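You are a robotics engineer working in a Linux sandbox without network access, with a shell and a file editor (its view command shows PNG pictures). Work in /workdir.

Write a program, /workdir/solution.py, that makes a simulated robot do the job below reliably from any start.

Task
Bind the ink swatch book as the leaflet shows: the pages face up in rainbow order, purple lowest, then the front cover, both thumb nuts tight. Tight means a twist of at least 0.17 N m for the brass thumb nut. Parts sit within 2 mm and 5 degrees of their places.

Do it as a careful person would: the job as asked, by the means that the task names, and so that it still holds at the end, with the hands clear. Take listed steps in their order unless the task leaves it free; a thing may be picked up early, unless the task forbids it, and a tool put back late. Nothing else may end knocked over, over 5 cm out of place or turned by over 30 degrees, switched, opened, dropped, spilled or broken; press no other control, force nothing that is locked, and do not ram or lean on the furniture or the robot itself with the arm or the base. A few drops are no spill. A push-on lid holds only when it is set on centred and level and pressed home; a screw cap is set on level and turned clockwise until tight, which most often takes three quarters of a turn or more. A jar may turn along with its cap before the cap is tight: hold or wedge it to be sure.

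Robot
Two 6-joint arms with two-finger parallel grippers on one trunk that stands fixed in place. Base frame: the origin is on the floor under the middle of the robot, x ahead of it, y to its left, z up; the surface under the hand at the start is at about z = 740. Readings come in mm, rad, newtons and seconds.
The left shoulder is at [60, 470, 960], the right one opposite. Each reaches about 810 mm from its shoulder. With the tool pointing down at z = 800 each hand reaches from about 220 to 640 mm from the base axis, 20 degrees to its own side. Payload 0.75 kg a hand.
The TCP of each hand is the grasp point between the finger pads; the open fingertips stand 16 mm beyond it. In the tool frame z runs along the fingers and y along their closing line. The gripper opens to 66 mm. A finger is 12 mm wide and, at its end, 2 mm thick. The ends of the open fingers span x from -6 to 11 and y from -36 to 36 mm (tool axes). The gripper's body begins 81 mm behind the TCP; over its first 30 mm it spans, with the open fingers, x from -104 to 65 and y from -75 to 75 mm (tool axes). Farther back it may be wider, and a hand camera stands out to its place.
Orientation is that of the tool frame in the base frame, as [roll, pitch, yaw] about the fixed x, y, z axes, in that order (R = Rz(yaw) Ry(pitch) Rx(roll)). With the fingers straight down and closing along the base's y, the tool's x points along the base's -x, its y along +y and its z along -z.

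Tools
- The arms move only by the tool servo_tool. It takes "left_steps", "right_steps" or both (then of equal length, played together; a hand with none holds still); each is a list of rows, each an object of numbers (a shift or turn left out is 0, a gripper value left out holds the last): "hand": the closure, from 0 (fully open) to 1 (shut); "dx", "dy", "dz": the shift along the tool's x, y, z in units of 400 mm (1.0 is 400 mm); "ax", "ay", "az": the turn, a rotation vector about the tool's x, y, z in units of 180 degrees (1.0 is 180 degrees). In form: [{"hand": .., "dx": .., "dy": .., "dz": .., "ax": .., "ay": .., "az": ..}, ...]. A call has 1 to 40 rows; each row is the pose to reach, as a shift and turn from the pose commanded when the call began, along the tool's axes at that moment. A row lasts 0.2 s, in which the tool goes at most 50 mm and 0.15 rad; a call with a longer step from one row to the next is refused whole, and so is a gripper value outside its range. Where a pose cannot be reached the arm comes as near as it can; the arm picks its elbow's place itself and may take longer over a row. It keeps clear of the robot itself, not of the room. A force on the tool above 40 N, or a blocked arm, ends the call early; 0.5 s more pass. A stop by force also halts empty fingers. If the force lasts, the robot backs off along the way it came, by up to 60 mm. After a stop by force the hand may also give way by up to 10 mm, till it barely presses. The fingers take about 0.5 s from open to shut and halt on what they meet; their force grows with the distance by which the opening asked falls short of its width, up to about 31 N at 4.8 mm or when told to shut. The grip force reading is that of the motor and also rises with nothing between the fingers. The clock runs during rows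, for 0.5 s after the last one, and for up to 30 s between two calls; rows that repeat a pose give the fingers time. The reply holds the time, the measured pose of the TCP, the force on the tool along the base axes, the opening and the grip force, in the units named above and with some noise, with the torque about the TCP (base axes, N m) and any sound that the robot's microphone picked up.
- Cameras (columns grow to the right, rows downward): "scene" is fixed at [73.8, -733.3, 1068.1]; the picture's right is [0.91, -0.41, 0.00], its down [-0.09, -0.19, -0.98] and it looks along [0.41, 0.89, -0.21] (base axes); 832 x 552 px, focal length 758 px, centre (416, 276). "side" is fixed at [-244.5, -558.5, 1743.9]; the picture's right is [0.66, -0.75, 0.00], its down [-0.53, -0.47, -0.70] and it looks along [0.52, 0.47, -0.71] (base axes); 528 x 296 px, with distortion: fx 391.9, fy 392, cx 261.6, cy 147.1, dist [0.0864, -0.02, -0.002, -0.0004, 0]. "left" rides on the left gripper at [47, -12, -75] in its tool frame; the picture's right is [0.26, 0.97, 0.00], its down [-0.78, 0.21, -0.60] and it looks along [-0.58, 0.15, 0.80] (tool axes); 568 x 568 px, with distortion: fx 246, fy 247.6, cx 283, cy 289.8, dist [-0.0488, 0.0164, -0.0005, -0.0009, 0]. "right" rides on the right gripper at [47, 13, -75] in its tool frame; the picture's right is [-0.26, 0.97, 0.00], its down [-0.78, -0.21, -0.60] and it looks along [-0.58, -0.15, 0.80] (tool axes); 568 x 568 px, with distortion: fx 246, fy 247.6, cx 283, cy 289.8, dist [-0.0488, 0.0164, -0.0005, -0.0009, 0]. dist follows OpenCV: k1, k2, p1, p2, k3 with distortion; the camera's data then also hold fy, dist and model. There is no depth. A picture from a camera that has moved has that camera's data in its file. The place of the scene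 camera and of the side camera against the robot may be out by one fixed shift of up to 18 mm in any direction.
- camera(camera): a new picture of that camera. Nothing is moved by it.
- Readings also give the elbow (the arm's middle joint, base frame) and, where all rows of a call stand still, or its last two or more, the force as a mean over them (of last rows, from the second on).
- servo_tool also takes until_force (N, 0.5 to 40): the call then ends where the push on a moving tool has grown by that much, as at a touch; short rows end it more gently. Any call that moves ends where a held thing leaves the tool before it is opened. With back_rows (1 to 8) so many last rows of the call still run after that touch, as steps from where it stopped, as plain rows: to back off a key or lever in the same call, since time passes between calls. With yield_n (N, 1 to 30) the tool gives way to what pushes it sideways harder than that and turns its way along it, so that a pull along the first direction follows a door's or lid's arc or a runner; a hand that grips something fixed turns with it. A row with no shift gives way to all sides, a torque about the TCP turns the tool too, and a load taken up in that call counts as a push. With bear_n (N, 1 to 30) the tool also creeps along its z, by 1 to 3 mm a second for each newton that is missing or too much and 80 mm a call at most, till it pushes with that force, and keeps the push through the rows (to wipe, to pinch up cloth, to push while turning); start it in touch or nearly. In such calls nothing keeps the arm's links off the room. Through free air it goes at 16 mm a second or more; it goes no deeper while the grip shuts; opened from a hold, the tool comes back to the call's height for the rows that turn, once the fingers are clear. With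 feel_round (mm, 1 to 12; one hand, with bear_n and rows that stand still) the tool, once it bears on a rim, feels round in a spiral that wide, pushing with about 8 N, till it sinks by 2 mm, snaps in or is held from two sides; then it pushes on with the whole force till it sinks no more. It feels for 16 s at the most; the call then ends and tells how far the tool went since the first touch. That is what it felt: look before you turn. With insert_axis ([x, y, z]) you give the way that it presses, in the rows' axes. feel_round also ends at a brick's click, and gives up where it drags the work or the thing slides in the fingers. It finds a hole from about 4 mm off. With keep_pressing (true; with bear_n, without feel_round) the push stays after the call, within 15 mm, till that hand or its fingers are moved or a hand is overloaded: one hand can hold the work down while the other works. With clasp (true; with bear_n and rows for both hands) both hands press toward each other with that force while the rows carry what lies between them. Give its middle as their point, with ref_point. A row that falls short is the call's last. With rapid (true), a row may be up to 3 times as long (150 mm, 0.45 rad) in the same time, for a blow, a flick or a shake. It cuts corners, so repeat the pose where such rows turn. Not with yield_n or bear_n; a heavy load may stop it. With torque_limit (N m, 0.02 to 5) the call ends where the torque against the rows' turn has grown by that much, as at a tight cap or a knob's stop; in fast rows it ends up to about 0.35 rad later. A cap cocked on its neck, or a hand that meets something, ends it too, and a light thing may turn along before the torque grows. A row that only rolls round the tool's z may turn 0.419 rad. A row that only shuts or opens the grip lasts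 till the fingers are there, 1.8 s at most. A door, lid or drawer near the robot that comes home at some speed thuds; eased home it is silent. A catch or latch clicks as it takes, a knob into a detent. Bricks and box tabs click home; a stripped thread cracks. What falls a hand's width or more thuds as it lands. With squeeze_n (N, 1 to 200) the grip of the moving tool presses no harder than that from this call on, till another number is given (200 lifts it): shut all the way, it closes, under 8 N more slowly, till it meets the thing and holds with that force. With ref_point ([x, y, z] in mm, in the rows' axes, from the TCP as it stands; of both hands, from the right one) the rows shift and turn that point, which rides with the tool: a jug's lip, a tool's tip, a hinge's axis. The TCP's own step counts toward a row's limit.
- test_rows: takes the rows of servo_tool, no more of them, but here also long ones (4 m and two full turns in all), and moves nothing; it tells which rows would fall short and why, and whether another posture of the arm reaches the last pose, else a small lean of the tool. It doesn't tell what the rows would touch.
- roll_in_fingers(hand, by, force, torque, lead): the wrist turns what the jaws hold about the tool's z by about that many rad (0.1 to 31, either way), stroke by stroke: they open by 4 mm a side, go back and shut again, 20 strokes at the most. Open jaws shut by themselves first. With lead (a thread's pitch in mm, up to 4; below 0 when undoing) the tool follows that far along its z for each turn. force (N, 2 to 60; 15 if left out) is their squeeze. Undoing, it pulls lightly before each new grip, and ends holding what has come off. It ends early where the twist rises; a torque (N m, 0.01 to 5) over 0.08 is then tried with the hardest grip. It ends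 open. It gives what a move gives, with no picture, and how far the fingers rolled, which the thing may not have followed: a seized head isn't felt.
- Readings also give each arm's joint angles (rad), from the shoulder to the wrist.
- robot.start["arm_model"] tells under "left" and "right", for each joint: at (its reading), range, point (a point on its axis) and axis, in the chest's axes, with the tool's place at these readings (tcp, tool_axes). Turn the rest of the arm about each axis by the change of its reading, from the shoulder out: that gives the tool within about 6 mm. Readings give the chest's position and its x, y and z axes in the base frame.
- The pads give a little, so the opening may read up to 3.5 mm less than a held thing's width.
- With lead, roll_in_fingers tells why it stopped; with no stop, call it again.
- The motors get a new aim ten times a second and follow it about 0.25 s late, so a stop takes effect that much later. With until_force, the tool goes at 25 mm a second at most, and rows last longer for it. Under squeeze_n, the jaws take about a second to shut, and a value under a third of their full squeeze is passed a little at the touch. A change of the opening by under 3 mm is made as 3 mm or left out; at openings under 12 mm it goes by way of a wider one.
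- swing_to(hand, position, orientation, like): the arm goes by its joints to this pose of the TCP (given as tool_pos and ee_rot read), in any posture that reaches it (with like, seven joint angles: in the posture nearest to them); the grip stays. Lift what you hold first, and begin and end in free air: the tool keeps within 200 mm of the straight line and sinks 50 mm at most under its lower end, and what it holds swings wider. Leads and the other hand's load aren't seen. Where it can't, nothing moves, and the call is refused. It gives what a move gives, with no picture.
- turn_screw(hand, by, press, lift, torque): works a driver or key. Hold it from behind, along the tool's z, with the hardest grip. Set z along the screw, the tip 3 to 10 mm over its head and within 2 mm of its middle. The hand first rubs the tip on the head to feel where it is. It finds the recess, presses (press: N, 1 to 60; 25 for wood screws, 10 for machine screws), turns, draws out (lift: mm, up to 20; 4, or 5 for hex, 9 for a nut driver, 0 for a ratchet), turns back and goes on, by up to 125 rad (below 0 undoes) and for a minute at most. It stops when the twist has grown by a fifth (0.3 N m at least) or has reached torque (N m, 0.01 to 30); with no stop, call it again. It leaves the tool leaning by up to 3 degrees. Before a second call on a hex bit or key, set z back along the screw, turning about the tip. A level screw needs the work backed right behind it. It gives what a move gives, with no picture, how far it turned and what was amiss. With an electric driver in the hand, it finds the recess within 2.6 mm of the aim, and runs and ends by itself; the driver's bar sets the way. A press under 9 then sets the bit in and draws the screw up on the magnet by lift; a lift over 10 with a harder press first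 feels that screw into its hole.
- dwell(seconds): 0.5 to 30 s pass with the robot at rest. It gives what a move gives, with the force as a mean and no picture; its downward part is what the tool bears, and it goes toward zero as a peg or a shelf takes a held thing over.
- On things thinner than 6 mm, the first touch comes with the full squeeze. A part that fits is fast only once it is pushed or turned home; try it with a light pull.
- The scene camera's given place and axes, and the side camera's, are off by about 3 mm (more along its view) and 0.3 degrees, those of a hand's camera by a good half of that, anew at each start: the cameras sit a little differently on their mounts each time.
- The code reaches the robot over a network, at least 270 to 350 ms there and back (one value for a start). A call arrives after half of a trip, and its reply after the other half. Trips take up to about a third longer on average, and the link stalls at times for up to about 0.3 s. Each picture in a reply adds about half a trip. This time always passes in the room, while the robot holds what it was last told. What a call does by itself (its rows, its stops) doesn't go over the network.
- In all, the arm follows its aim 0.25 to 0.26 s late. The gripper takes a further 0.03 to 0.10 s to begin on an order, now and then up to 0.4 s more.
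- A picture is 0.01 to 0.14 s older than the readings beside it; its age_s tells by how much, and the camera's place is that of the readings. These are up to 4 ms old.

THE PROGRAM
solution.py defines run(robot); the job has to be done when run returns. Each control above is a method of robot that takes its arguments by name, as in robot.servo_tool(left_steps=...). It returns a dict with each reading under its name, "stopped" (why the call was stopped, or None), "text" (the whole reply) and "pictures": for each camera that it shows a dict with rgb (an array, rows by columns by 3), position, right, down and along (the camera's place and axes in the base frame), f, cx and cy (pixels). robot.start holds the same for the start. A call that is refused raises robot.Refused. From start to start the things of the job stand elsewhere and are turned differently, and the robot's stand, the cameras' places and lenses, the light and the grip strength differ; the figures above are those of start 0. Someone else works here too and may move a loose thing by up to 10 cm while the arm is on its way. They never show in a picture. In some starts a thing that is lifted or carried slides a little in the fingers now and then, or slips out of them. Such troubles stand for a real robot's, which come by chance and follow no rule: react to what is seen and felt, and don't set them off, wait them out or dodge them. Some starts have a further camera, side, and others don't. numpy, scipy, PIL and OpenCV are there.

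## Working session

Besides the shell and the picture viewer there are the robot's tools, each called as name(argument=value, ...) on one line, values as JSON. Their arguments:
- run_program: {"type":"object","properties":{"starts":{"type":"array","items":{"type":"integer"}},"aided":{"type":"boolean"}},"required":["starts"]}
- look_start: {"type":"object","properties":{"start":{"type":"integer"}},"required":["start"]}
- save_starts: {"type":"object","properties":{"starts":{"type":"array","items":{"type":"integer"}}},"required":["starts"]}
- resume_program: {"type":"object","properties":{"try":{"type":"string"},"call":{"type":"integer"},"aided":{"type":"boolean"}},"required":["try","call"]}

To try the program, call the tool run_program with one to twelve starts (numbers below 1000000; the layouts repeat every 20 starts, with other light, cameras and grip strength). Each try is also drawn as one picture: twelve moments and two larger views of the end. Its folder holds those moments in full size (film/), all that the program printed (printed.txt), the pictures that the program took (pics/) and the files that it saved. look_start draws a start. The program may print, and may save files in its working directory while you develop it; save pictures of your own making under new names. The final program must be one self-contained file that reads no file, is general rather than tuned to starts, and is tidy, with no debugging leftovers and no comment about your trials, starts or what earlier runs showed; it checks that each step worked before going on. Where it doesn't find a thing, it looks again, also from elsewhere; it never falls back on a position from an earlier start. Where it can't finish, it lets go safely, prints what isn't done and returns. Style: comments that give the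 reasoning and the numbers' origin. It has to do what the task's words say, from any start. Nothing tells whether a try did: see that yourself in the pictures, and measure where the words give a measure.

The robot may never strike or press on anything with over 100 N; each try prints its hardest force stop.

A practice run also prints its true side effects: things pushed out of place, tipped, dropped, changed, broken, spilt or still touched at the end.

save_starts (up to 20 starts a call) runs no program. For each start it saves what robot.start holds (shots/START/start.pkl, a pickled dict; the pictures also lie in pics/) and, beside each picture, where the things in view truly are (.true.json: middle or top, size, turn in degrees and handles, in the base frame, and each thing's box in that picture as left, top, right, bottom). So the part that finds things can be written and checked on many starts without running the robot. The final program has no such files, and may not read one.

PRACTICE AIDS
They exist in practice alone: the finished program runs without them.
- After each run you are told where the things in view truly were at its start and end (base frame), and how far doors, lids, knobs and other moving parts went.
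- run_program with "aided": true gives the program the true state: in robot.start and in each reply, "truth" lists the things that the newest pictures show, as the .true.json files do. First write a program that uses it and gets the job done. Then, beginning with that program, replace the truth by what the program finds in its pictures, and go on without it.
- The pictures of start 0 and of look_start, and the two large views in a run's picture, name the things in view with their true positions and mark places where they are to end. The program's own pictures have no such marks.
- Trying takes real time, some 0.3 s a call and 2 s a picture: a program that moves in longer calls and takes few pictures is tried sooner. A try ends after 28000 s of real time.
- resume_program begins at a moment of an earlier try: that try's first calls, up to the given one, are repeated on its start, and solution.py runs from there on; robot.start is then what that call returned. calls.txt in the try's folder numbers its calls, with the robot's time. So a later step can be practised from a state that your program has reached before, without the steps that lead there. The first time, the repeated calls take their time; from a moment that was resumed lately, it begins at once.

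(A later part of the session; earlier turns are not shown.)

```bash
cd /workdir && sed -n 1,420p dev/c_job.py
```

```text
# ------------------------------------------------------------------------------------- the grips
DOWN = pose(R=np.diag([1., -1., -1.]))
NUT_SEAT = np.array([2.8, 0., TIP[2] - KNURL_H / 2])  # the place of a nut's waist: amid the pads
NUT_OPENING = 44.
NUT_HULL = np.vstack([ring(-UP * h, r, ANY)[:, :3] for h, r in ((0, NUT_R), (KNURL_H, NUT_R), (NUT_H, BOSS_R))])
LEANS = np.arange(-32, 43, 2) * DEG  # at either end the gripper's body is 25 mm over the finger ends


def page_grip(side, along, lean, slant):
    """The tool's pose in a page's frame, pinching its long edges; the rest is narrower than the page.

    The grip's place along the page, its lean about the closing line and a slight slant across the
    page all bring the wrist nearer to the shoulder. The finger ends reach 1.5 mm under the page.
    """
    R = rot((0, slant, 0)) @ rot(UP * side * np.pi / 2) @ DOWN[:3, :3] @ rot((0, -lean, 0))
    depth = THICK + 1.5 + 16 * abs(slant) - TIP_HALF * np.sin(abs(lean))
    return pose((0, along, -depth), R) @ pose(-TIP)


# At a slant of 9 degrees the lower finger comes down to the board.
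CHOICES = lattice((1, -1), range(-52, 53, 4), range(-12, 37, 3), (0, -5, 5, -9, 9)) * (1, 1, DEG, DEG)
GRIPS = np.array([page_grip(*choice) for choice in CHOICES])
AWKWARD = ((CHOICES[:, 1:] / (45, 28 * DEG, 7 * DEG)) ** 2).sum(1)
OUTLINE = box(-32, HALF_X, -HALF_Y, HALF_Y, ANY, 6)[:, :3]  # of a page with its tab
# A page may be laid on a rest askew and off its middle, as long as the rest bears its centre.
ON_REST = [(flat(rot(UP * turn) @ (0, shift, 0), turn), 0.8 + abs(turn) + abs(shift) / 40)
           for turn, shift in lattice(np.array([0, -20, 20]) * DEG, (0, -12, 12))]


def page_grips(page):
    """The grips for a page as it lies. If one long edge is up, the fingers still close level."""
    roll = np.arctan2(page[2, 0], page[2, 2])
    return inv(page) @ raised(page @ pose(R=rot((0, roll, 0))), -HALF_X * abs(page[2, 0])) @ GRIPS


def pinch(waist, heading, lean):
    """The tool's pose round a nut, leaning about the level line on which the fingers close."""
    return flat(waist, heading) @ DOWN @ pose(R=rot((0, -lean, 0))) @ pose(-NUT_SEAT)


def nut_grip(arm, top, turn=0., lean=0.):
    """The pinch of an upright nut, leaning by at least lean, or as far as a well bent arm needs."""
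    waist = top + NUT_WAIST
    T = pinch(waist, arm.heading(waist) - turn, lean)
    return arm.leaned(T, waist, T[:3, 1], spare=11.)


def lean_of(T):
    return np.pi - tilt_of(T)


def footprint(T, width, opening):
    """Points under the fingers' ends on their way from an opening to a width, for any tool poses."""
    side = np.linspace(width / 2 + 2, opening / 2 + 4, 3)
    return apply_all(T, lattice((-8, 0, 8), np.r_[side, -side], [0]) + TIP)


def hull(opening):
    """Points all through the widening space that the fingers sweep, and 8 mm under the gripper's body."""
    x, y, back = lattice((-1, 0, 1), np.linspace(-1, 1, 7), (14, 22, 32, 44, 58, 72)).T
    fingers = np.c_[x * (TIP_HALF + 0.45 * back), y * (opening / 2 + 2 + 0.45 * back), -back] + TIP
    return np.r_[fingers, lattice(np.linspace(-104, 65, 11), range(-75, 76, 15), [-73])]


# --------------------------------------------------------------------------------------- the job
CLEAR = 100.  # TCP over the board while travelling: posts 49, fingers and nut 22, the arm's sag 16
SQUEEZE, HARDEST = 12., 200.  # the first holds a page firmly; a harder pinch levers it out of level
TWIST = 0.33  # the 0.17 N m asked, 0.04 of friction in the reading, and four times its noise
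SEARCH = [(0, 0), (-40, 130), (-40, -130), (-90, 0), (50, 0), (0, 250), (0, -250), (50, 130), (50, -130),
          (-130, 190), (-130, -190), (-160, 60), (-160, -60)]
RETRIES = [(0, 0), (1.3, 0), (-1.3, 0), (0, 1.3), (0, -1.3), (0, 0)]  # aims round the posts


class Job:
    def __init__(self, robot):
        self.arms = [Arm(robot, side) for side in ('left', 'right')]
        self.map = Map(self.arms)
        self.rests = {}        # by name, the mark where each page was found: its rest
        self.stack = []        # names of the pages on the posts
        self.nuts = []         # the poses of loose nuts
        self.fastened = []     # the holes with a tight nut on them
        self.lost = {}         # by name, the spot under the hand when a part slipped out
        self.out = set(self.arms)  # arms that are not parked
        self.briefed = set()   # arms that have seen the book from close by
        self.load = None       # (arm, name, its pose in the tool, where it came from)
        for arm in self.arms:
            self.enter(arm, arm.first)

    # What is known
    def middle(self):
        if 'book' in self.map.index:
            return self.book()[:3, 3]
        places = ([self.map.marks[i][:3] for i in self.rests.values()]
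                  or [arm.first.given[:3, 3] for arm in self.arms])
        return np.r_[(np.min(places, 0) + np.max(places, 0))[:2] / 2, self.map.board + BOOK_TOP]

    def book(self, height=0.):
        x, y, _, yaw = self.map.marks[self.map.index['book']]
        return flat((x, y, self.map.board + BOOK_TOP + height), yaw)

    def top(self):
        """Name and pose of the stack's top page, if there is one."""
        return self.stack and (self.stack[-1], self.book(THICK * len(self.stack)))

    def pages(self):
        return {name: self.map.place(name) for name in ORDER if name in self.map.index}

    def ground(self, points, lifted):
        """How high the board, or what lies on it, comes at these points, once a part is lifted."""
        boxes = [(self.book(THICK * len(self.stack)), 31, 70)]
        boxes += [(pose(self.post(hole)), 8, 8) for hole in HOLES]
        boxes += [(raised(self.map.mark(i), -THICK), 10, 30) for i in self.rests.values()]
        boxes += [(pose(apply(nut, NUT_WAIST) + 8 * UP), NUT_R, NUT_R) for nut in self.nuts]
        for name, T in self.pages().items():
            if name != lifted:
                boxes += [(T, HALF_X, HALF_Y)] + [(T @ pose((-28, y, 0)), 4, 9) for y in [TAB[name]] if y]
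        relief = np.full((800, 800), self.map.board)  # in millimetre cells round the book
        origin = self.book()[:2, 3] - 400.5
        for T, x, y in sorted(boxes, key=lambda box: box[0][2, 3]):
            outline = apply(T, lattice((-x - 1, x + 1), (-y - 1, y + 1), [0]))[[0, 1, 3, 2], :2]
            cv2.fillConvexPoly(relief, np.int32(outline - origin), T[2, 3])
        cell = np.clip(np.int32(points[..., :2] - origin), 0, 799)
        return relief[cell[..., 1], cell[..., 0]]

    def hindrance(self, T, opening, lifted):
        """Infinite for those tool poses where the hand would hit something with more than its ends."""
        P = apply_all(T, hull(opening))
        return np.where((P[..., 2] < self.ground(P, lifted)).any(-1), np.inf, 0.)

    def nearest_arm(self, point):
        return min(self.arms, key=lambda arm: norm(arm.shoulder() - point))

    # Looking
    def enter(self, arm, pic, expected=None, book=False):
        """Puts the parts at rest in a picture on the map, and returns their names."""
        camera = arm.camera()
        for hole in self.fastened:
            pic.mask_nut(inv(camera) @ pose(self.seat(hole)))
        fits = find_pages(pic, camera, self.map.board)
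        fits.pop(self.load and self.load[1], None)
        if expected and expected[0] not in fits:
            fits[expected[0]] = track_page(pic, inv(camera) @ expected[1], expected[0])
        if book and self.stack:
            top = fits.get(self.stack[-1])
            fits['book'] = top and track_posts(pic, top, THICK * len(self.stack))
        elif book:
            fits['book'] = ('book' in self.map.index and track_book(pic, inv(camera) @ self.book())
                            or find_book(pic, camera, self.map.board, self.middle()[:2]))
        fits = {name: fit for name, fit in fits.items() if fit}
        if book == 'anew' and 'book' in fits:
            for name in fits:
                self.map.forget(name)
        self.map.add(arm, fits)
        for name in fits:
            if name == 'book' or name in self.stack:
                self.map.fix_height(name, BOOK_TOP + THICK * ['book', *self.stack].index(name))
                continue
            rest = self.map.mark(self.rests.setdefault(name, self.map.index[name]))
            if norm(gap(rest, self.map.place(name)) * (1, 1, 1, 100, 100, 100)) < 25:
                self.rests[name] = self.map.index[name]  # the latest look is the best
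                self.map.fix_height(name, PAGE_TOP)
        return set(fits)

    def view(self, arm, point, distance=120., turn=0.):
        T = flat(point, arm.heading(point) - turn) @ DOWN @ pose((0, 0, -distance))
        self.travel(arm, arm.leaned(T, point, spare=5.))
        return arm.picture()

    def search(self, what, spots, found):
        """Looks at the given spots and then all over the board, until found(arm, picture)."""
        for turn in (0., 0.9):
            for k in range(-len(spots), len(SEARCH)):
                spot = spots[k] if k < 0 else self.middle() + (*SEARCH[k], 0)
                arm = self.nearest_arm(spot)
                if found(arm, self.view(arm, spot, turn=turn * arm.sense)):
                    return
        raise Trouble(f'{what} is nowhere to be seen')

    def study_book(self, arm):
        """Two close looks from different sides."""
        good = 0
        for turn in (0., 0.8, -0.8, 0.4):
            pic = self.view(arm, self.book()[:3, 3], 85., turn * arm.sense)
            good += 'book' in self.enter(arm, pic, self.top(), book=True)
            if good == 2:
                self.briefed.add(arm)
                return
        self.seek_book()
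        raise Trouble('the book is not where it was')

    def seek_book(self):
        self.search('the book', [], lambda arm, pic: 'book' in self.enter(arm, pic, book=True))

    # Moving
    def travel(self, arm, T):
        """Goes to a pose by way of the clear height, once the other arm is out of the way."""
        for other in self.out - {arm}:
            self.park(other)
        self.out.add(arm)
        level = self.map.board + CLEAR

        def above(T):
            T = raised(T, max(level - T[2, 3], 0))
            return arm.joints(arm.leaned(T, T[:3, 3]))
        arm.move(arm.ascent(level - 25) + [above(arm.tool()), above(T)] + [arm.joints(T)] * 2)

    def park(self, arm):
        """In front of its own shoulder, well over anything on the table."""
        spot = arm.shoulder() * (1, 0.85, 1) + (280, 0, 0)
        high = raised(arm.tool(), max(self.map.board + 170 - arm.tool()[2, 3], 0))
        arm.move(arm.ascent(self.map.board + 75) + [arm.joints(arm.leaned(high, high[:3, 3])),
                                                  arm.joints(flat(spot, arm.heading(spot)) @ DOWN)])
        self.out.discard(arm)

    def come_down(self, arm, T, opening, lifted, tolerance, press=0.):
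        """Approaches a pose next to the work, then sinks the last 5 mm, or as far as there is room."""
        floor = self.ground(footprint(T, arm.width, opening), lifted).max() - press
        T = raised(T, max(floor - lowest_tip(T, max(arm.width, opening)), 0))
        arm.approach(raised(T, 5), tolerance)
        arm.lower(arm.tool()[2, 3] - T[2, 3])

    # Handling any part
    def grasp(self, arm, name, part, T, width, squeeze):
        """Shuts the fingers at T on a part lying at the pose part, and lifts it."""
        self.come_down(arm, T, width, name, 1., press=1.)  # on the board, the ends have to be right down
        arm.shut(squeeze)
        self.map.forget(name)
        if not 0.7 * width < arm.width < width + 3.5:
            raise Trouble(f'the grip on the {name} part reads {arm.width} mm')
        self.load = (arm, name, inv(T) @ part, part)
        arm.move(arm.ascent(T[2, 3] + 45))
        self.check_load()

    def check_load(self):
        """Measures how the part sits in the fingers now; returns its pose in the base frame."""
        arm, name, held, source = self.load
        pic = arm.picture()
        if arm.width < 15:
            raise Trouble(f'the {name} part has slipped out')
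        fit = track_held(pic, arm.mount(), held, name)
        if not fit:
            raise Trouble(f'the {name} part cannot be made out in the fingers')
        held = arm.mount() @ fit.T
        self.load = (arm, name, held, source)
        if name == 'nut':
            pic.mask_nut(fit.T)
        self.enter(arm, pic, name == 'nut' and self.top())
        return arm.tool() @ held

    def carrying(self, part):
        """The tool pose that puts the held part at this pose, tipped a little if reach needs it."""
        arm, _, held, _ = self.load
        return arm.leaned(part @ inv(held), part[:3, 3])

    def slide_on(self, height, holes, place):
        """Lowers the held part until the post tips are 4 mm up its holes.

        place() is the pose over the post tips; it is asked anew because each look refines the map.
        A hole catches its post from about 2 mm off. After a miss the aim is shifted by turns.
        """
        arm = self.load[0]
        self.travel(arm, self.carrying(raised(place(), height + 35)))
        for aside in RETRIES:
            aim = pose((*aside, height))
            arm.approach(self.carrying(raised(aim @ place(), 13)))
            self.check_load()
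            arm.approach(self.carrying(raised(aim @ place(), 2.5)), 0.55, apply(self.load[2], holes))
            tips = place()[2, 3]
            arm.lower(apply(arm.tool() @ self.load[2], holes)[:, 2].max() - tips + 7)
            if apply(self.check_load(), holes)[:, 2].max() < tips - 3.5:
                return
        raise Trouble(f'the {self.load[1]} part does not go on')

    def put_down(self, part):
        """Lays the held part at a pose, or lets it go just above where it would not get there level."""
        arm = self.load[0]
        T = self.carrying(raised(part, 1))
        self.travel(arm, raised(T, 45))
        arm.approach(raised(T, 20))
        self.come_down(arm, T, OPENING, None, 2.)
        self.release()

    def release(self, opening=OPENING):
        arm, self.load = self.load[0], None
        arm.open(opening)

    def recover(self):
        """After a failed step: a part still in the fingers goes back where it came from."""
        if self.load:
            arm, name, held, source = self.load
            arm.rest(2.)  # empty fingers have shut by then
            if arm.width < 15:
                self.lost[name] = [(arm.tool() @ held)[:3, 3] * (1, 1, 0) + self.map.board * UP]
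            else:
                try:
                    self.put_down(source)
                except Trouble as trouble:
                    print('Could not lay the part back:', trouble)
        self.load = None
        self.briefed.clear()
        for arm in self.out:
            arm.open()

    def persist(self, step, *args):
        """Repeats a step, which starts from whatever it sees, until it reports its goal reached."""
        for _ in range(8):
            try:
                if step(*args):
                    return
            except Trouble as trouble:
                print('Trying again:', trouble)
                self.recover()
        raise Trouble('it failed again and again')

    # The pages
    def grip_costs(self, name, page, grips=GRIPS):
        """By arm and grip, how awkward it is to take a page from a pose or lay it there."""
        T = page @ grips
        under = apply(page, CHOICES[:, [1]] * (0, 1, 0) - THICK * UP)[:, 2] - HALF_X * abs(page[2, 0])
        blocked = self.ground(footprint(T, 2 * HALF_X, OPENING), name).max(1) - under
        # Where the finger ends cannot pass under the page, they have to stand square on the ground.
        cost = 3 * np.clip(blocked - 1.5, 0, 3) + (blocked > -4) * 10 * (CHOICES[:, 2] ** 2 + abs(CHOICES[:, 3]))
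        cost += self.hindrance(T, OPENING, name)
        if TAB[name] is not None:
            cost[np.abs(CHOICES[:, 1] - TAB[name]) < 20] = np.inf
        return np.array([cost + arm.effort(T) for arm in self.arms])

    def plan(self, name, page):
        """Arm, grip and, unless the page can go straight to the posts, a rest to lay it on first.

        That is the case if the posts are too far for a handy grip, or if the page has fallen askew.
        """
        grips = page_grips(page)
        take = AWKWARD + self.grip_costs(name, page, grips)
        thread = 2 * np.array([arm.effort(self.book(POST_H + THICK) @ GRIPS) for arm in self.arms])
        cost, stop = take + thread + 20 * (tilt_of(page) > 4 * DEG), None
        for (offset, toll), rest in product(ON_REST, map(self.map.mark, self.rests.values())):
            there = rest @ offset
            free = self.ground(apply(there, OUTLINE), name).max() < there[2, 3] - 1.5
            if free and take.min() / 2 + toll < cost.min():  # a mere hand-over needs less care: half
                via = ((take + self.grip_costs(name, there, grips)) / 2 + toll
                       + (AWKWARD + self.grip_costs(name, there) + thread).min())
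                if via.min() < cost.min():
                    cost, stop = via, there
        if cost.min() == np.inf:
            raise Trouble(f'the {name} page is out of reach')
        a, g = np.unravel_index(cost.argmin(), cost.shape)
        return self.arms[a], grips[g], stop

    def bind(self, name):
        """Brings a page one stage nearer to the stack; True once it is seen lying there."""
        seat = (name, self.book(THICK * (len(self.stack) + 1)))
        if name not in self.map.index:
            spots = self.lost.pop(name, []) + [T[:3, 3] for n, T in self.map.latest.items() if n == name]
            self.search(f'the {name} page', spots, lambda arm, pic: name in self.enter(arm, pic))
        page = self.map.place(name)
        # The holes have 0.6 mm of play; a page that is 2.5 mm off is not on the posts.
        if norm(apply(page, HOLES) - apply(seat[1], HOLES)).max() < 2.5:
            self.stack.append(name)
            self.map.fix_height(name, BOOK_TOP + THICK * len(self.stack))
            return True
        arm, grip, stop = self.plan(name, page)
        if stop is None and arm not in self.briefed:
            self.study_book(arm)
            page = self.map.place(name)
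        self.travel(arm, arm.leaned(raised(page @ grip, 45), page[:3, 3]))
        arm.approach(arm.leaned(raised(page @ grip, 22), page[:3, 3]))
        if name not in self.enter(arm, arm.picture(), (name, page)):
            self.map.forget(name)
            return False
        page, planned = self.map.place(name), page
        if norm(apply(page, HOLES) - apply(planned, HOLES)).max() > 12:
            return False
        self.grasp(arm, name, page, arm.leaned(page @ grip, page[:3, 3]), 2 * HALF_X, SQUEEZE)
        if stop is not None:
            self.put_down(stop)
            seat = (name, stop)
        else:
            self.slide_on(THICK, HOLES - UP * THICK, lambda: self.book(POST_H))
            # The finger ends would land on the stack before the page does: it drops the last bit.
            room = min(lowest_tip(arm.tool(), arm.width), (arm.tool() @ self.load[2])[2, 3] - THICK)
            arm.lower(room - (seat[1][2, 3] - THICK) - 1.2)
            self.release()
        arm.move(arm.ascent(arm.tool()[2, 3] + 45))
        self.enter(arm, arm.picture(), seat)
        return False

    # The nuts
    def post(self, hole, height=POST_H):
        return apply(self.book(height), hole)

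    def seat(self, hole):
        """Where a nut's top is when it is screwed home; it starts 6.5 mm higher."""
        return self.post(hole, THICK * len(ORDER) + NUT_H)

    def nut_on(self, arm, pic, hole):
        """Where the top of the nut on this post is seen, or None."""
        fit = track_nut(pic, inv(arm.camera()) @ pose(self.seat(hole) + 3.5 * UP), 3., 4.)
        return fit and (arm.camera() @ fit.T)[:3, 3]

    def spot_nuts(self, arm, pic):
        """Notes the loose nuts. Yellow tabs and shaded wood may look like a fallen nut, but not clearly."""
        self.enter(arm, pic)
        self.nuts = []
        for fit in find_nuts(pic, arm.camera(), self.book()[:3, 3]):
            nut = arm.camera() @ fit.T
            waist = apply(nut, [NUT_WAIST])
            if waist[0, 2] > self.ground(waist, None)[0] and (fit.share > 0.92 or not fallen(nut)):
                self.nuts.append(nut)
        return self.nuts

    def take_nut(self, arm, nut, grip):
        """Picks up a nut, once a close look has shown that it lies as expected."""
        waist = apply(nut, NUT_WAIST)
        self.travel(arm, arm.leaned(raised(grip, 50), waist))
        arm.open(NUT_OPENING)
        arm.approach(arm.leaned(raised(grip, 24), waist))
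        pic = arm.picture()
```

```bash
cd /workdir && sed -n 420,560p dev/c_job.py && cat dev/z_debug.py && cat dev/x5.py dev/x6.py
```

```text
        pic = arm.picture()
        self.enter(arm, pic)
        fit = nut_at(pic, arm.camera(), waist, 6.)
        if not fit or (arm.camera() @ fit.T)[:3, 2] @ nut[:3, 2] < np.cos(22 * DEG):
            self.lost['nut'] = [waist]
            raise Trouble('the nut no longer lies as it did')
        shift = pose(apply(arm.camera() @ fit.T, NUT_WAIST) - waist)
        self.grasp(arm, 'nut', shift @ nut, shift @ grip, 2 * NUT_R, HARDEST)

    def pinch_costs(self, arm, T, opening):
        blocked = self.ground(footprint(T, 2 * NUT_R, opening), None).max(-1) - apply_all(T, TIP[None])[..., 0, 2]
        return arm.effort(T) + np.maximum(blocked, 0) + self.hindrance(T, opening, None)

    def right_nut(self, nut):
        """Turns a fallen nut toward upright: takes it leaning one way, and lays it down leaning the other.

        From upside down that takes two goes, by way of its rim.
        """
        ways = lattice(np.arange(0, 360, 6) * DEG, LEANS)
        T = np.array([pinch(apply(nut, NUT_WAIST), *way) for way in ways])
        x, y, z = (nut[:3, 2] @ T[:, :3, :3]).T  # the nut's axis in the tool
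        upright = np.abs(np.arctan2(-x, -z) - LEANS.mean())  # how far from a middling lean it would stand up
        cost = 10 * np.maximum(upright - np.ptp(LEANS) / 2, 0) + upright + 10 * np.abs(y)
        cost = np.array([cost + self.pinch_costs(arm, T, NUT_OPENING) for arm in self.arms])
        if cost.min() == np.inf:
            raise Trouble('the fallen nut is out of reach')
        a, g = np.unravel_index(cost.argmin(), cost.shape)
        self.take_nut(self.arms[a], nut, T[g])
        arm, _, held, _ = self.load
        lean = np.clip(np.arctan2(-held[0, 2], -held[2, 2]), LEANS[0], LEANS[-1])
        spots = apply(self.book(NUT_R - BOOK_TOP), lattice((-100, -80), range(-60, 61, 30), [0]))
        T = np.array([pinch(spot, arm.heading(spot) + turn * DEG, lean) for spot in spots for turn in range(0, 360, 15)
                      if self.ground(ring(spot, 25., ANY)[:, :3], None).max() == self.map.board] or [T[g]])
        part = T[self.pinch_costs(arm, T, OPENING).argmin()] @ held
        self.put_down(raised(part, self.map.board - apply(part, NUT_HULL)[:, 2].min()))
        self.lost['nut'] = [part[:3, 3]]

    def fetch_nut(self, arm, hole):
        tip = self.post(hole)
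        self.search('a loose nut', self.lost.pop('nut', []) + [nut[:3, 3] for nut in self.nuts], self.spot_nuts)
        self.nuts.sort(key=lambda nut: (fallen(nut), norm(nut[:3, 3] - tip)))
        nut = self.nuts.pop(0)
        if fallen(nut):
            return self.right_nut(nut)
        top, lean = nut[:3, 3], lean_of(nut_grip(arm, tip + NUT_H * UP))
        turns = np.array([0, 1, -1, 2, -2, 3, -3]) * 0.45
        T = np.array([nut_grip(arm, top, turn, lean) for turn in turns])
        k = (self.pinch_costs(arm, T, NUT_OPENING) + np.abs(turns)).argmin()
        self.take_nut(arm, flat(top, arm.heading(top) - turns[k]), T[k])
        self.slide_on(NUT_H, [-UP * NUT_H], lambda: flat(self.post(hole), arm.heading(tip)))
        self.release(NUT_OPENING)

    def stroke(self, arm, top):
        """The tool poses of one clockwise stroke round a post, slow enough to stop in time.

        Where the tool has to lean to get there, it swings round the post's axis for as far as
        the lean has to grow by 3.5 degrees at most, which the pads give way to.
        """
        lean = lean_of(nut_grip(arm, top))
        half = min(np.arccos(lean / (lean + 3.5 * DEG)), 52 * DEG)
        return [nut_grip(arm, top, turn) for turn in np.arange(-half, half, 0.05)]

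    def tighten(self, arm, path):
        """Turns on in small steps, reading the twist at rest after each; True once it is enough."""
        twists = [0.]
        for q in path:
            arm.move([q] * 3)
            twists.append(arm.moment[2])
            if np.mean(twists[-2:]) > TWIST:
                return True
        return False

    def screw(self, arm, hole):
        """Turns the nut down, 1 mm a turn, in strokes; True once it has taken the full twist."""
        axis = first = self.seat(hole) + 2 * UP  # the fingers keep 6 mm clear of the cover
        arm.open(NUT_OPENING)
        home, turned = False, 0.
        while turned < 10 * 2 * np.pi:  # 6.5 turns are due
            poses = self.stroke(arm, axis)
            path = np.array([arm.joints(T) for T in poses])
            arm.approach(poses[0], 1., onward=path[6] - path[0])
            turned += 0.05 * len(path)
            top = self.nut_on(arm, arm.picture(), hole)
            if top is None:
                raise Trouble('the nut is not to be seen on its post')
            # Each stroke drags the loose board by about 0.1 mm: aim up to 1 mm against that drift.
            drift = (top - first) * (1, 1, 0)
            axis = first + drift * (1 - min(1.3, 1 / norm(drift)))
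            if norm((apply(arm.tool(), NUT_SEAT) - top)[:2]) > 2:
                continue
            arm.shut(HARDEST if home else SQUEEZE)
            if abs(arm.width - 2 * NUT_R) > 3.5:
                raise Trouble('the fingers have missed the nut')
            path = path[1:] + arm.aim - path[0]
            tight = home and self.tighten(arm, path)
            stopped = home or arm.play(path, torque_limit=0.15)
            arm.open(NUT_OPENING)
            if tight:
                return True
            home = stopped and top[2] < self.seat(hole)[2] + 1.5
        return False

    def fasten(self, hole):
        """Sets a nut on a post unless one is there, and screws it home; True once it is tight."""
        arm = self.nearest_arm(self.post(hole))
        self.travel(arm, raised(nut_grip(arm, self.post(hole)), 60))
        arm.approach(raised(nut_grip(arm, self.post(hole)), 42))
        pic = arm.picture()
        if self.nut_on(arm, pic, hole) is None:
            # The board is loose and creeps while a nut is turned: older looks no longer count.
            if 'book' not in self.enter(arm, pic, self.top(), book='anew'):
                self.study_book(arm)
            self.fetch_nut(arm, hole)
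            return False
        tight = self.screw(arm, hole)
        arm.move(arm.ascent(self.seat(hole)[2] + 40))
        top = self.nut_on(arm, arm.picture(), hole)
        if tight and top is not None and top[2] < self.seat(hole)[2] + 1.5:
            self.fastened.append(hole)
            return True
        return False


def run(robot):
    job = Job(robot)
    left = [f'the {name} page' for name in ORDER[:-1]] + ['the cover', 'one nut', 'the other nut']
    try:
        job.seek_book()
        for step, what in [(job.bind, name) for name in ORDER] + [(job.fasten, hole) for hole in HOLES]:
            job.persist(step, what)
            print('Done:', left.pop(0))
    except (Trouble, robot.Refused) as trouble:
        print(f'Giving up on {left[0]}: {trouble}. Not done:', ', '.join(left))
        job.recover()
    for arm in job.arms:
        job.park(arm)


# ---- development logging (not part of the final program)
import pickle, time, traceback, sys
np.set_printoptions(precision=2, suppress=True, linewidth=200)
LOG = []; _f = open('dbg.txt', 'w'); _t = [0.]; _job = []
def dbg(*a): print(f'[{_t[0]:6.1f}]', *a, file=_f, flush=True)
def six(T): return f'{T[:3,3]} yaw {np.degrees(yaw_of(T)):.1f} tilt {np.degrees(rotvec(T @ pose(R=rot(-UP*yaw_of(T)))))[:2]}'
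class Spy:
    def __init__(s, robot): s.r = robot; s.start = robot.start; s.Refused = robot.Refused; s.n = 0
    def __getattr__(s, name):
        def call(**k):
            s.n += 1
            try: r = getattr(s.r, name)(**k)
            except Exception as e: dbg('REFUSED', name, e); raise
            _t[0] = r.get('time_s', _t[0]); LOG.append((s.n, name, k, {a: b for a, b in r.items() if a != 'pictures'}))
            extra = [l for l in r['text'].split('\n') if l and not l.startswith(('left', 'right', 'chest', 'time_s', 'picture'))]
            if name == 'camera': dbg(f'   #{s.n} picture', k['camera'])
            elif r.get('stopped') or extra: dbg(f'   #{s.n}', name, extra)
            return r
        return call
def wrap(cls, name, before=None, after=None):
    f = getattr(cls, name)
    def g(self, *a, **k):
        if before: before(self, *a, **k)
        r = f(self, *a, **k)
        if after: after(self, r, *a, **k)
        return r
    setattr(cls, name, g)
def F(arm): r = LOG[-1][3]; return f"#{LOG[-1][0]} F {r.get(arm.side+'_ft_force')} M {r.get(arm.side+'_moment')} w {arm.width} g {r.get(arm.side+'_grip_force')}"
_n = [0]
wrap(Arm, 'approach', lambda s, *a, **k: _n.__setitem__(0, len(LOG)),
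     lambda s, r, T, *a, **k: dbg('  approach', s.side, T[:3,3], 'x', len(LOG)-_n[0], 'miss', gap(s.tool(), T)*[1,1,1,57,57,57], 'lag', s.lag*1e3, F(s)))
wrap(Arm, 'lower', lambda s, *a, **k: setattr(s, '_T', s.tool()), lambda s, r, d, **k: dbg(f'  lower {d:.1f} went', gap(s.tool(), s._T)*[1,1,1,57,57,57], F(s)))
wrap(Arm, 'shut', lambda s, *a, **k: setattr(s, '_T', s.tool()), lambda s, r, *a: dbg('  shut went', gap(s.tool(), s._T)*[1,1,1,57,57,57], F(s)))
wrap(Arm, 'open', lambda s, *a, **k: setattr(s, '_T', s.tool()), lambda s, r, *a: dbg('  open went', gap(s.tool(), s._T)*[1,1,1,57,57,57], F(s)))
wrap(Arm, 'play', None, lambda s, r, *a, **k: ('torque_limit' in k or sys._getframe(3).f_code.co_name == 'tighten') and dbg('  stroke', r and r[:20], s.tool()[:3,3], 'q-aim', (s.q-s.aim)*1e3, F(s)))
def _added(s, r, arm, fits):
    dbg('    saw', ' '.join(f"{n}({f.share:.2f},{gap(s.latest[n], s.mark(s.index[n]))[:3].round(1)})" for n, f in fits.items()), '| marks', len(s.marks))
wrap(Map, 'add', None, _added)
wrap(Job, 'check_load', lambda s: setattr(s, '_H', s.load[2]), lambda s, r: dbg('  held', six(r), 'slip', gap(inv(s._H) @ s.load[2], np.eye(4))*[1,1,1,57,57,57]))
wrap(Job, 'bind', lambda s, n: dbg('BIND', n, n in s.map.index and six(s.map.place(n)), 'book', six(s.book())))
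wrap(Job, 'fasten', lambda s, h: dbg('FASTEN', h, s.post(h)))
wrap(Job, 'nut_on', None, lambda s, r, arm, pic, hole: dbg('  nut_on', r is not None and (r - s.seat(hole), 'in tool', apply(inv(arm.tool()), r + NUT_WAIST) - NUT_SEAT)))
wrap(Job, 'spot_nuts', None, lambda s, r, *a: dbg('  nuts', [six(T) for T in r]))
wrap(Job, 'recover', lambda s: dbg('RECOVER', traceback.format_exc().strip().split('\n')[-1]))
wrap(Job, 'plan', None, lambda s, r, *a: dbg('  plan', r[0].side, CHOICES[np.abs(page_grips(a[1])-r[1]).sum((1,2)).argmin()]*[1,1,57.3,57.3], 'relay', r[2] is not None and six(r[2])))
wrap(Job, '__init__', None, lambda s, r, *a: _job.append(s))
from types import SimpleNamespace as NS
def checkpoint(j):
    ix = j.arms.index
    st = dict(arms=[{k: v for k, v in a.__dict__.items() if k not in ('robot', 'first')} for a in j.arms],
              map={**{k: v for k, v in j.map.__dict__.items() if k != 'arms'},
                   'sightings': [(ix(a), q, {n: (i, NS(T=f.T, cov=f.cov)) for n, (i, f) in e.items()}) for a, q, e in j.map.sightings]},
              job={k: ({ix(a) for a in v} if k in ('out', 'briefed') else v) for k, v in j.__dict__.items() if k not in ('arms', 'map', 'load')})
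    n = LOG[-1][0] if LOG else 0
    pickle.dump(st, open(f'state{n}.pkl', 'wb')); dbg('CHECKPOINT', n)
def restore(robot, run, n):
    st = pickle.load(open(f'/workdir/runs/{run}/state{n}.pkl', 'rb')); j = Job.__new__(Job); j.arms = []; robot.n = n
    for d in st['arms']:
        a = Arm.__new__(Arm); a.__dict__.update(d, robot=robot); j.arms.append(a)
    j.map = Map.__new__(Map); j.map.__dict__.update(st['map'], arms=j.arms)
    j.map.sightings = [(j.arms[a], q, e) for a, q, e in j.map.sightings]
    j.__dict__.update({k: ({j.arms[a] for a in v} if k in ('out', 'briefed') else v) for k, v in st['job'].items()}, load=None)
    _job.append(j); return j
wrap(Job, 'bind', lambda s, n: n in s.map.index and checkpoint(s))
wrap(Job, 'fasten', lambda s, h: checkpoint(s))
_run = run
def run(robot):
    t0 = time.time()
    try: _run(Spy(robot))
    except Exception: dbg(traceback.format_exc()); raise
    finally:
        j = _job[0]
        for a in j.arms: dbg(a.side, np.degrees(a.error[:6]), a.error[6:9], np.degrees(a.error[9:]))
        dbg('rests', {n: j.map.marks[i][:3].round(1).tolist() for n, i in j.rests.items()})
        dbg('real', time.time()-t0, 'calls', len(LOG))
        pickle.dump(LOG, open('log.pkl', 'wb'))
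        for a in j.arms: a.robot = None; a.first = None
def advance(j, robot, run, n0, n1):
    for n, name, k, r in pickle.load(open(f'/workdir/runs/{run}/log.pkl', 'rb')):
        if n0 < n <= n1:
            for a in j.arms:
                rows = k.get(a.side + '_steps')
                if a.side + '_tool_pos' in r: a.take(r)
                if rows:
                    w = rows[-1]; j.out.add(a)
                    a.aim = a.q.copy() if r['stopped'] else a.solve(a.chain(a.aim)[0] @ twist(np.r_[np.array([w['dx'], w['dy'], w['dz']]) * 400, np.array([w['ax'], w['ay'], w['az']]) * np.pi]), a.q)
    robot.n = n1
def truth(robot, tag):
    for t in robot.camera(camera='scene').get('truth', []):
        if tag in t.get('name', '') and 'shirt' not in t['name'] and 'posts' not in t['name']: dbg('TRUTH', {k: v for k, v in t.items() if k not in ('box', 'size')})
# experiment: every part is dropped once on its way; no screwing
import random
_travel = Job.travel; _done = set(); _drop = [None]
_get = Spy.__getattr__
def _get2(s, name):
    f = _get(s, name)
    def call(**k):
        if name == 'servo_tool' and _drop[0] is not None:
            rows = k.get('left_steps') or k.get('right_steps')
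            for r in rows[_drop[0]:]: r['hand'] = 0.
            _drop[0] = None
        return f(**k)
    return call
Spy.__getattr__ = _get2
def travel(self, arm, T):
    if self.load and (self.load[1], len(self.fastened)) not in _done:
        _done.add((self.load[1], len(self.fastened)))
        _move = arm.move
        def move(path):
            del arm.move
            rows = [q for a, b in zip([arm.aim, *path], path) for q in arm.rows_to(a, b)]
            k = random.randint(min(6, len(rows) - 4), len(rows) - 4)
            dbg('DROP', self.load[1], k, len(rows)); _drop[0] = k
            arm.play(rows[:k + 3]); arm.play([arm.aim], 0.)
            raise Trouble('dropped on purpose')
        arm.move = move
    _travel(self, arm, T)
Job.travel = travel
_recover = Job.recover
def recover(self):
    n = self.load and self.load[1]; _recover(self)
    if n: truth(self.arms[0].robot, n)
Job.recover = recover
def screw(self, arm, hole):
    self.fastened.append(hole); raise StopIteration
Job.screw = screw
def _run(robot):
    random.seed(int(sum(robot.start['left_tool_pos']) * 10) + 1)
    job = Job(robot); job.seek_book()
    for step, what in [(job.bind, name) for name in ORDER] + [(job.fasten, hole) for hole in HOLES]:
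        troubles = 0
        for k in range(12):
            try:
                if step(what): print('Done', what); break
            except StopIteration: print('Done', what); break
            except Trouble as t:
                print('  trouble', t); job.recover(); troubles += 1 + 2 * ('nowhere' in str(t))
                if troubles > 3: print('FAILED', what); return
        else: print('FAILED', what); return
def _run(robot):
    j = restore(robot, '015_start6', 505); advance(j, robot, '015_start6', 505, 528)
    j.nuts = []; j.briefed.clear(); j.lost['nut'] = [np.array([300., 70, 750])]
    j.map.forget('cover')
    spot = j.spot_nuts
    def only(arm, pic, again=False):
        Job.spot_nuts(j, arm, pic, again); j.nuts = [n for n in j.nuts if norm(n[:2, 3] - (285, -5)) > 20] ; return j.nuts
    j.spot_nuts = only
    for k in range(3):
        try:
            j.fetch_nut(j.arms[0], HOLES[0])
        except Trouble as t: print(t); j.recover()
        truth(robot, 'nut')
```

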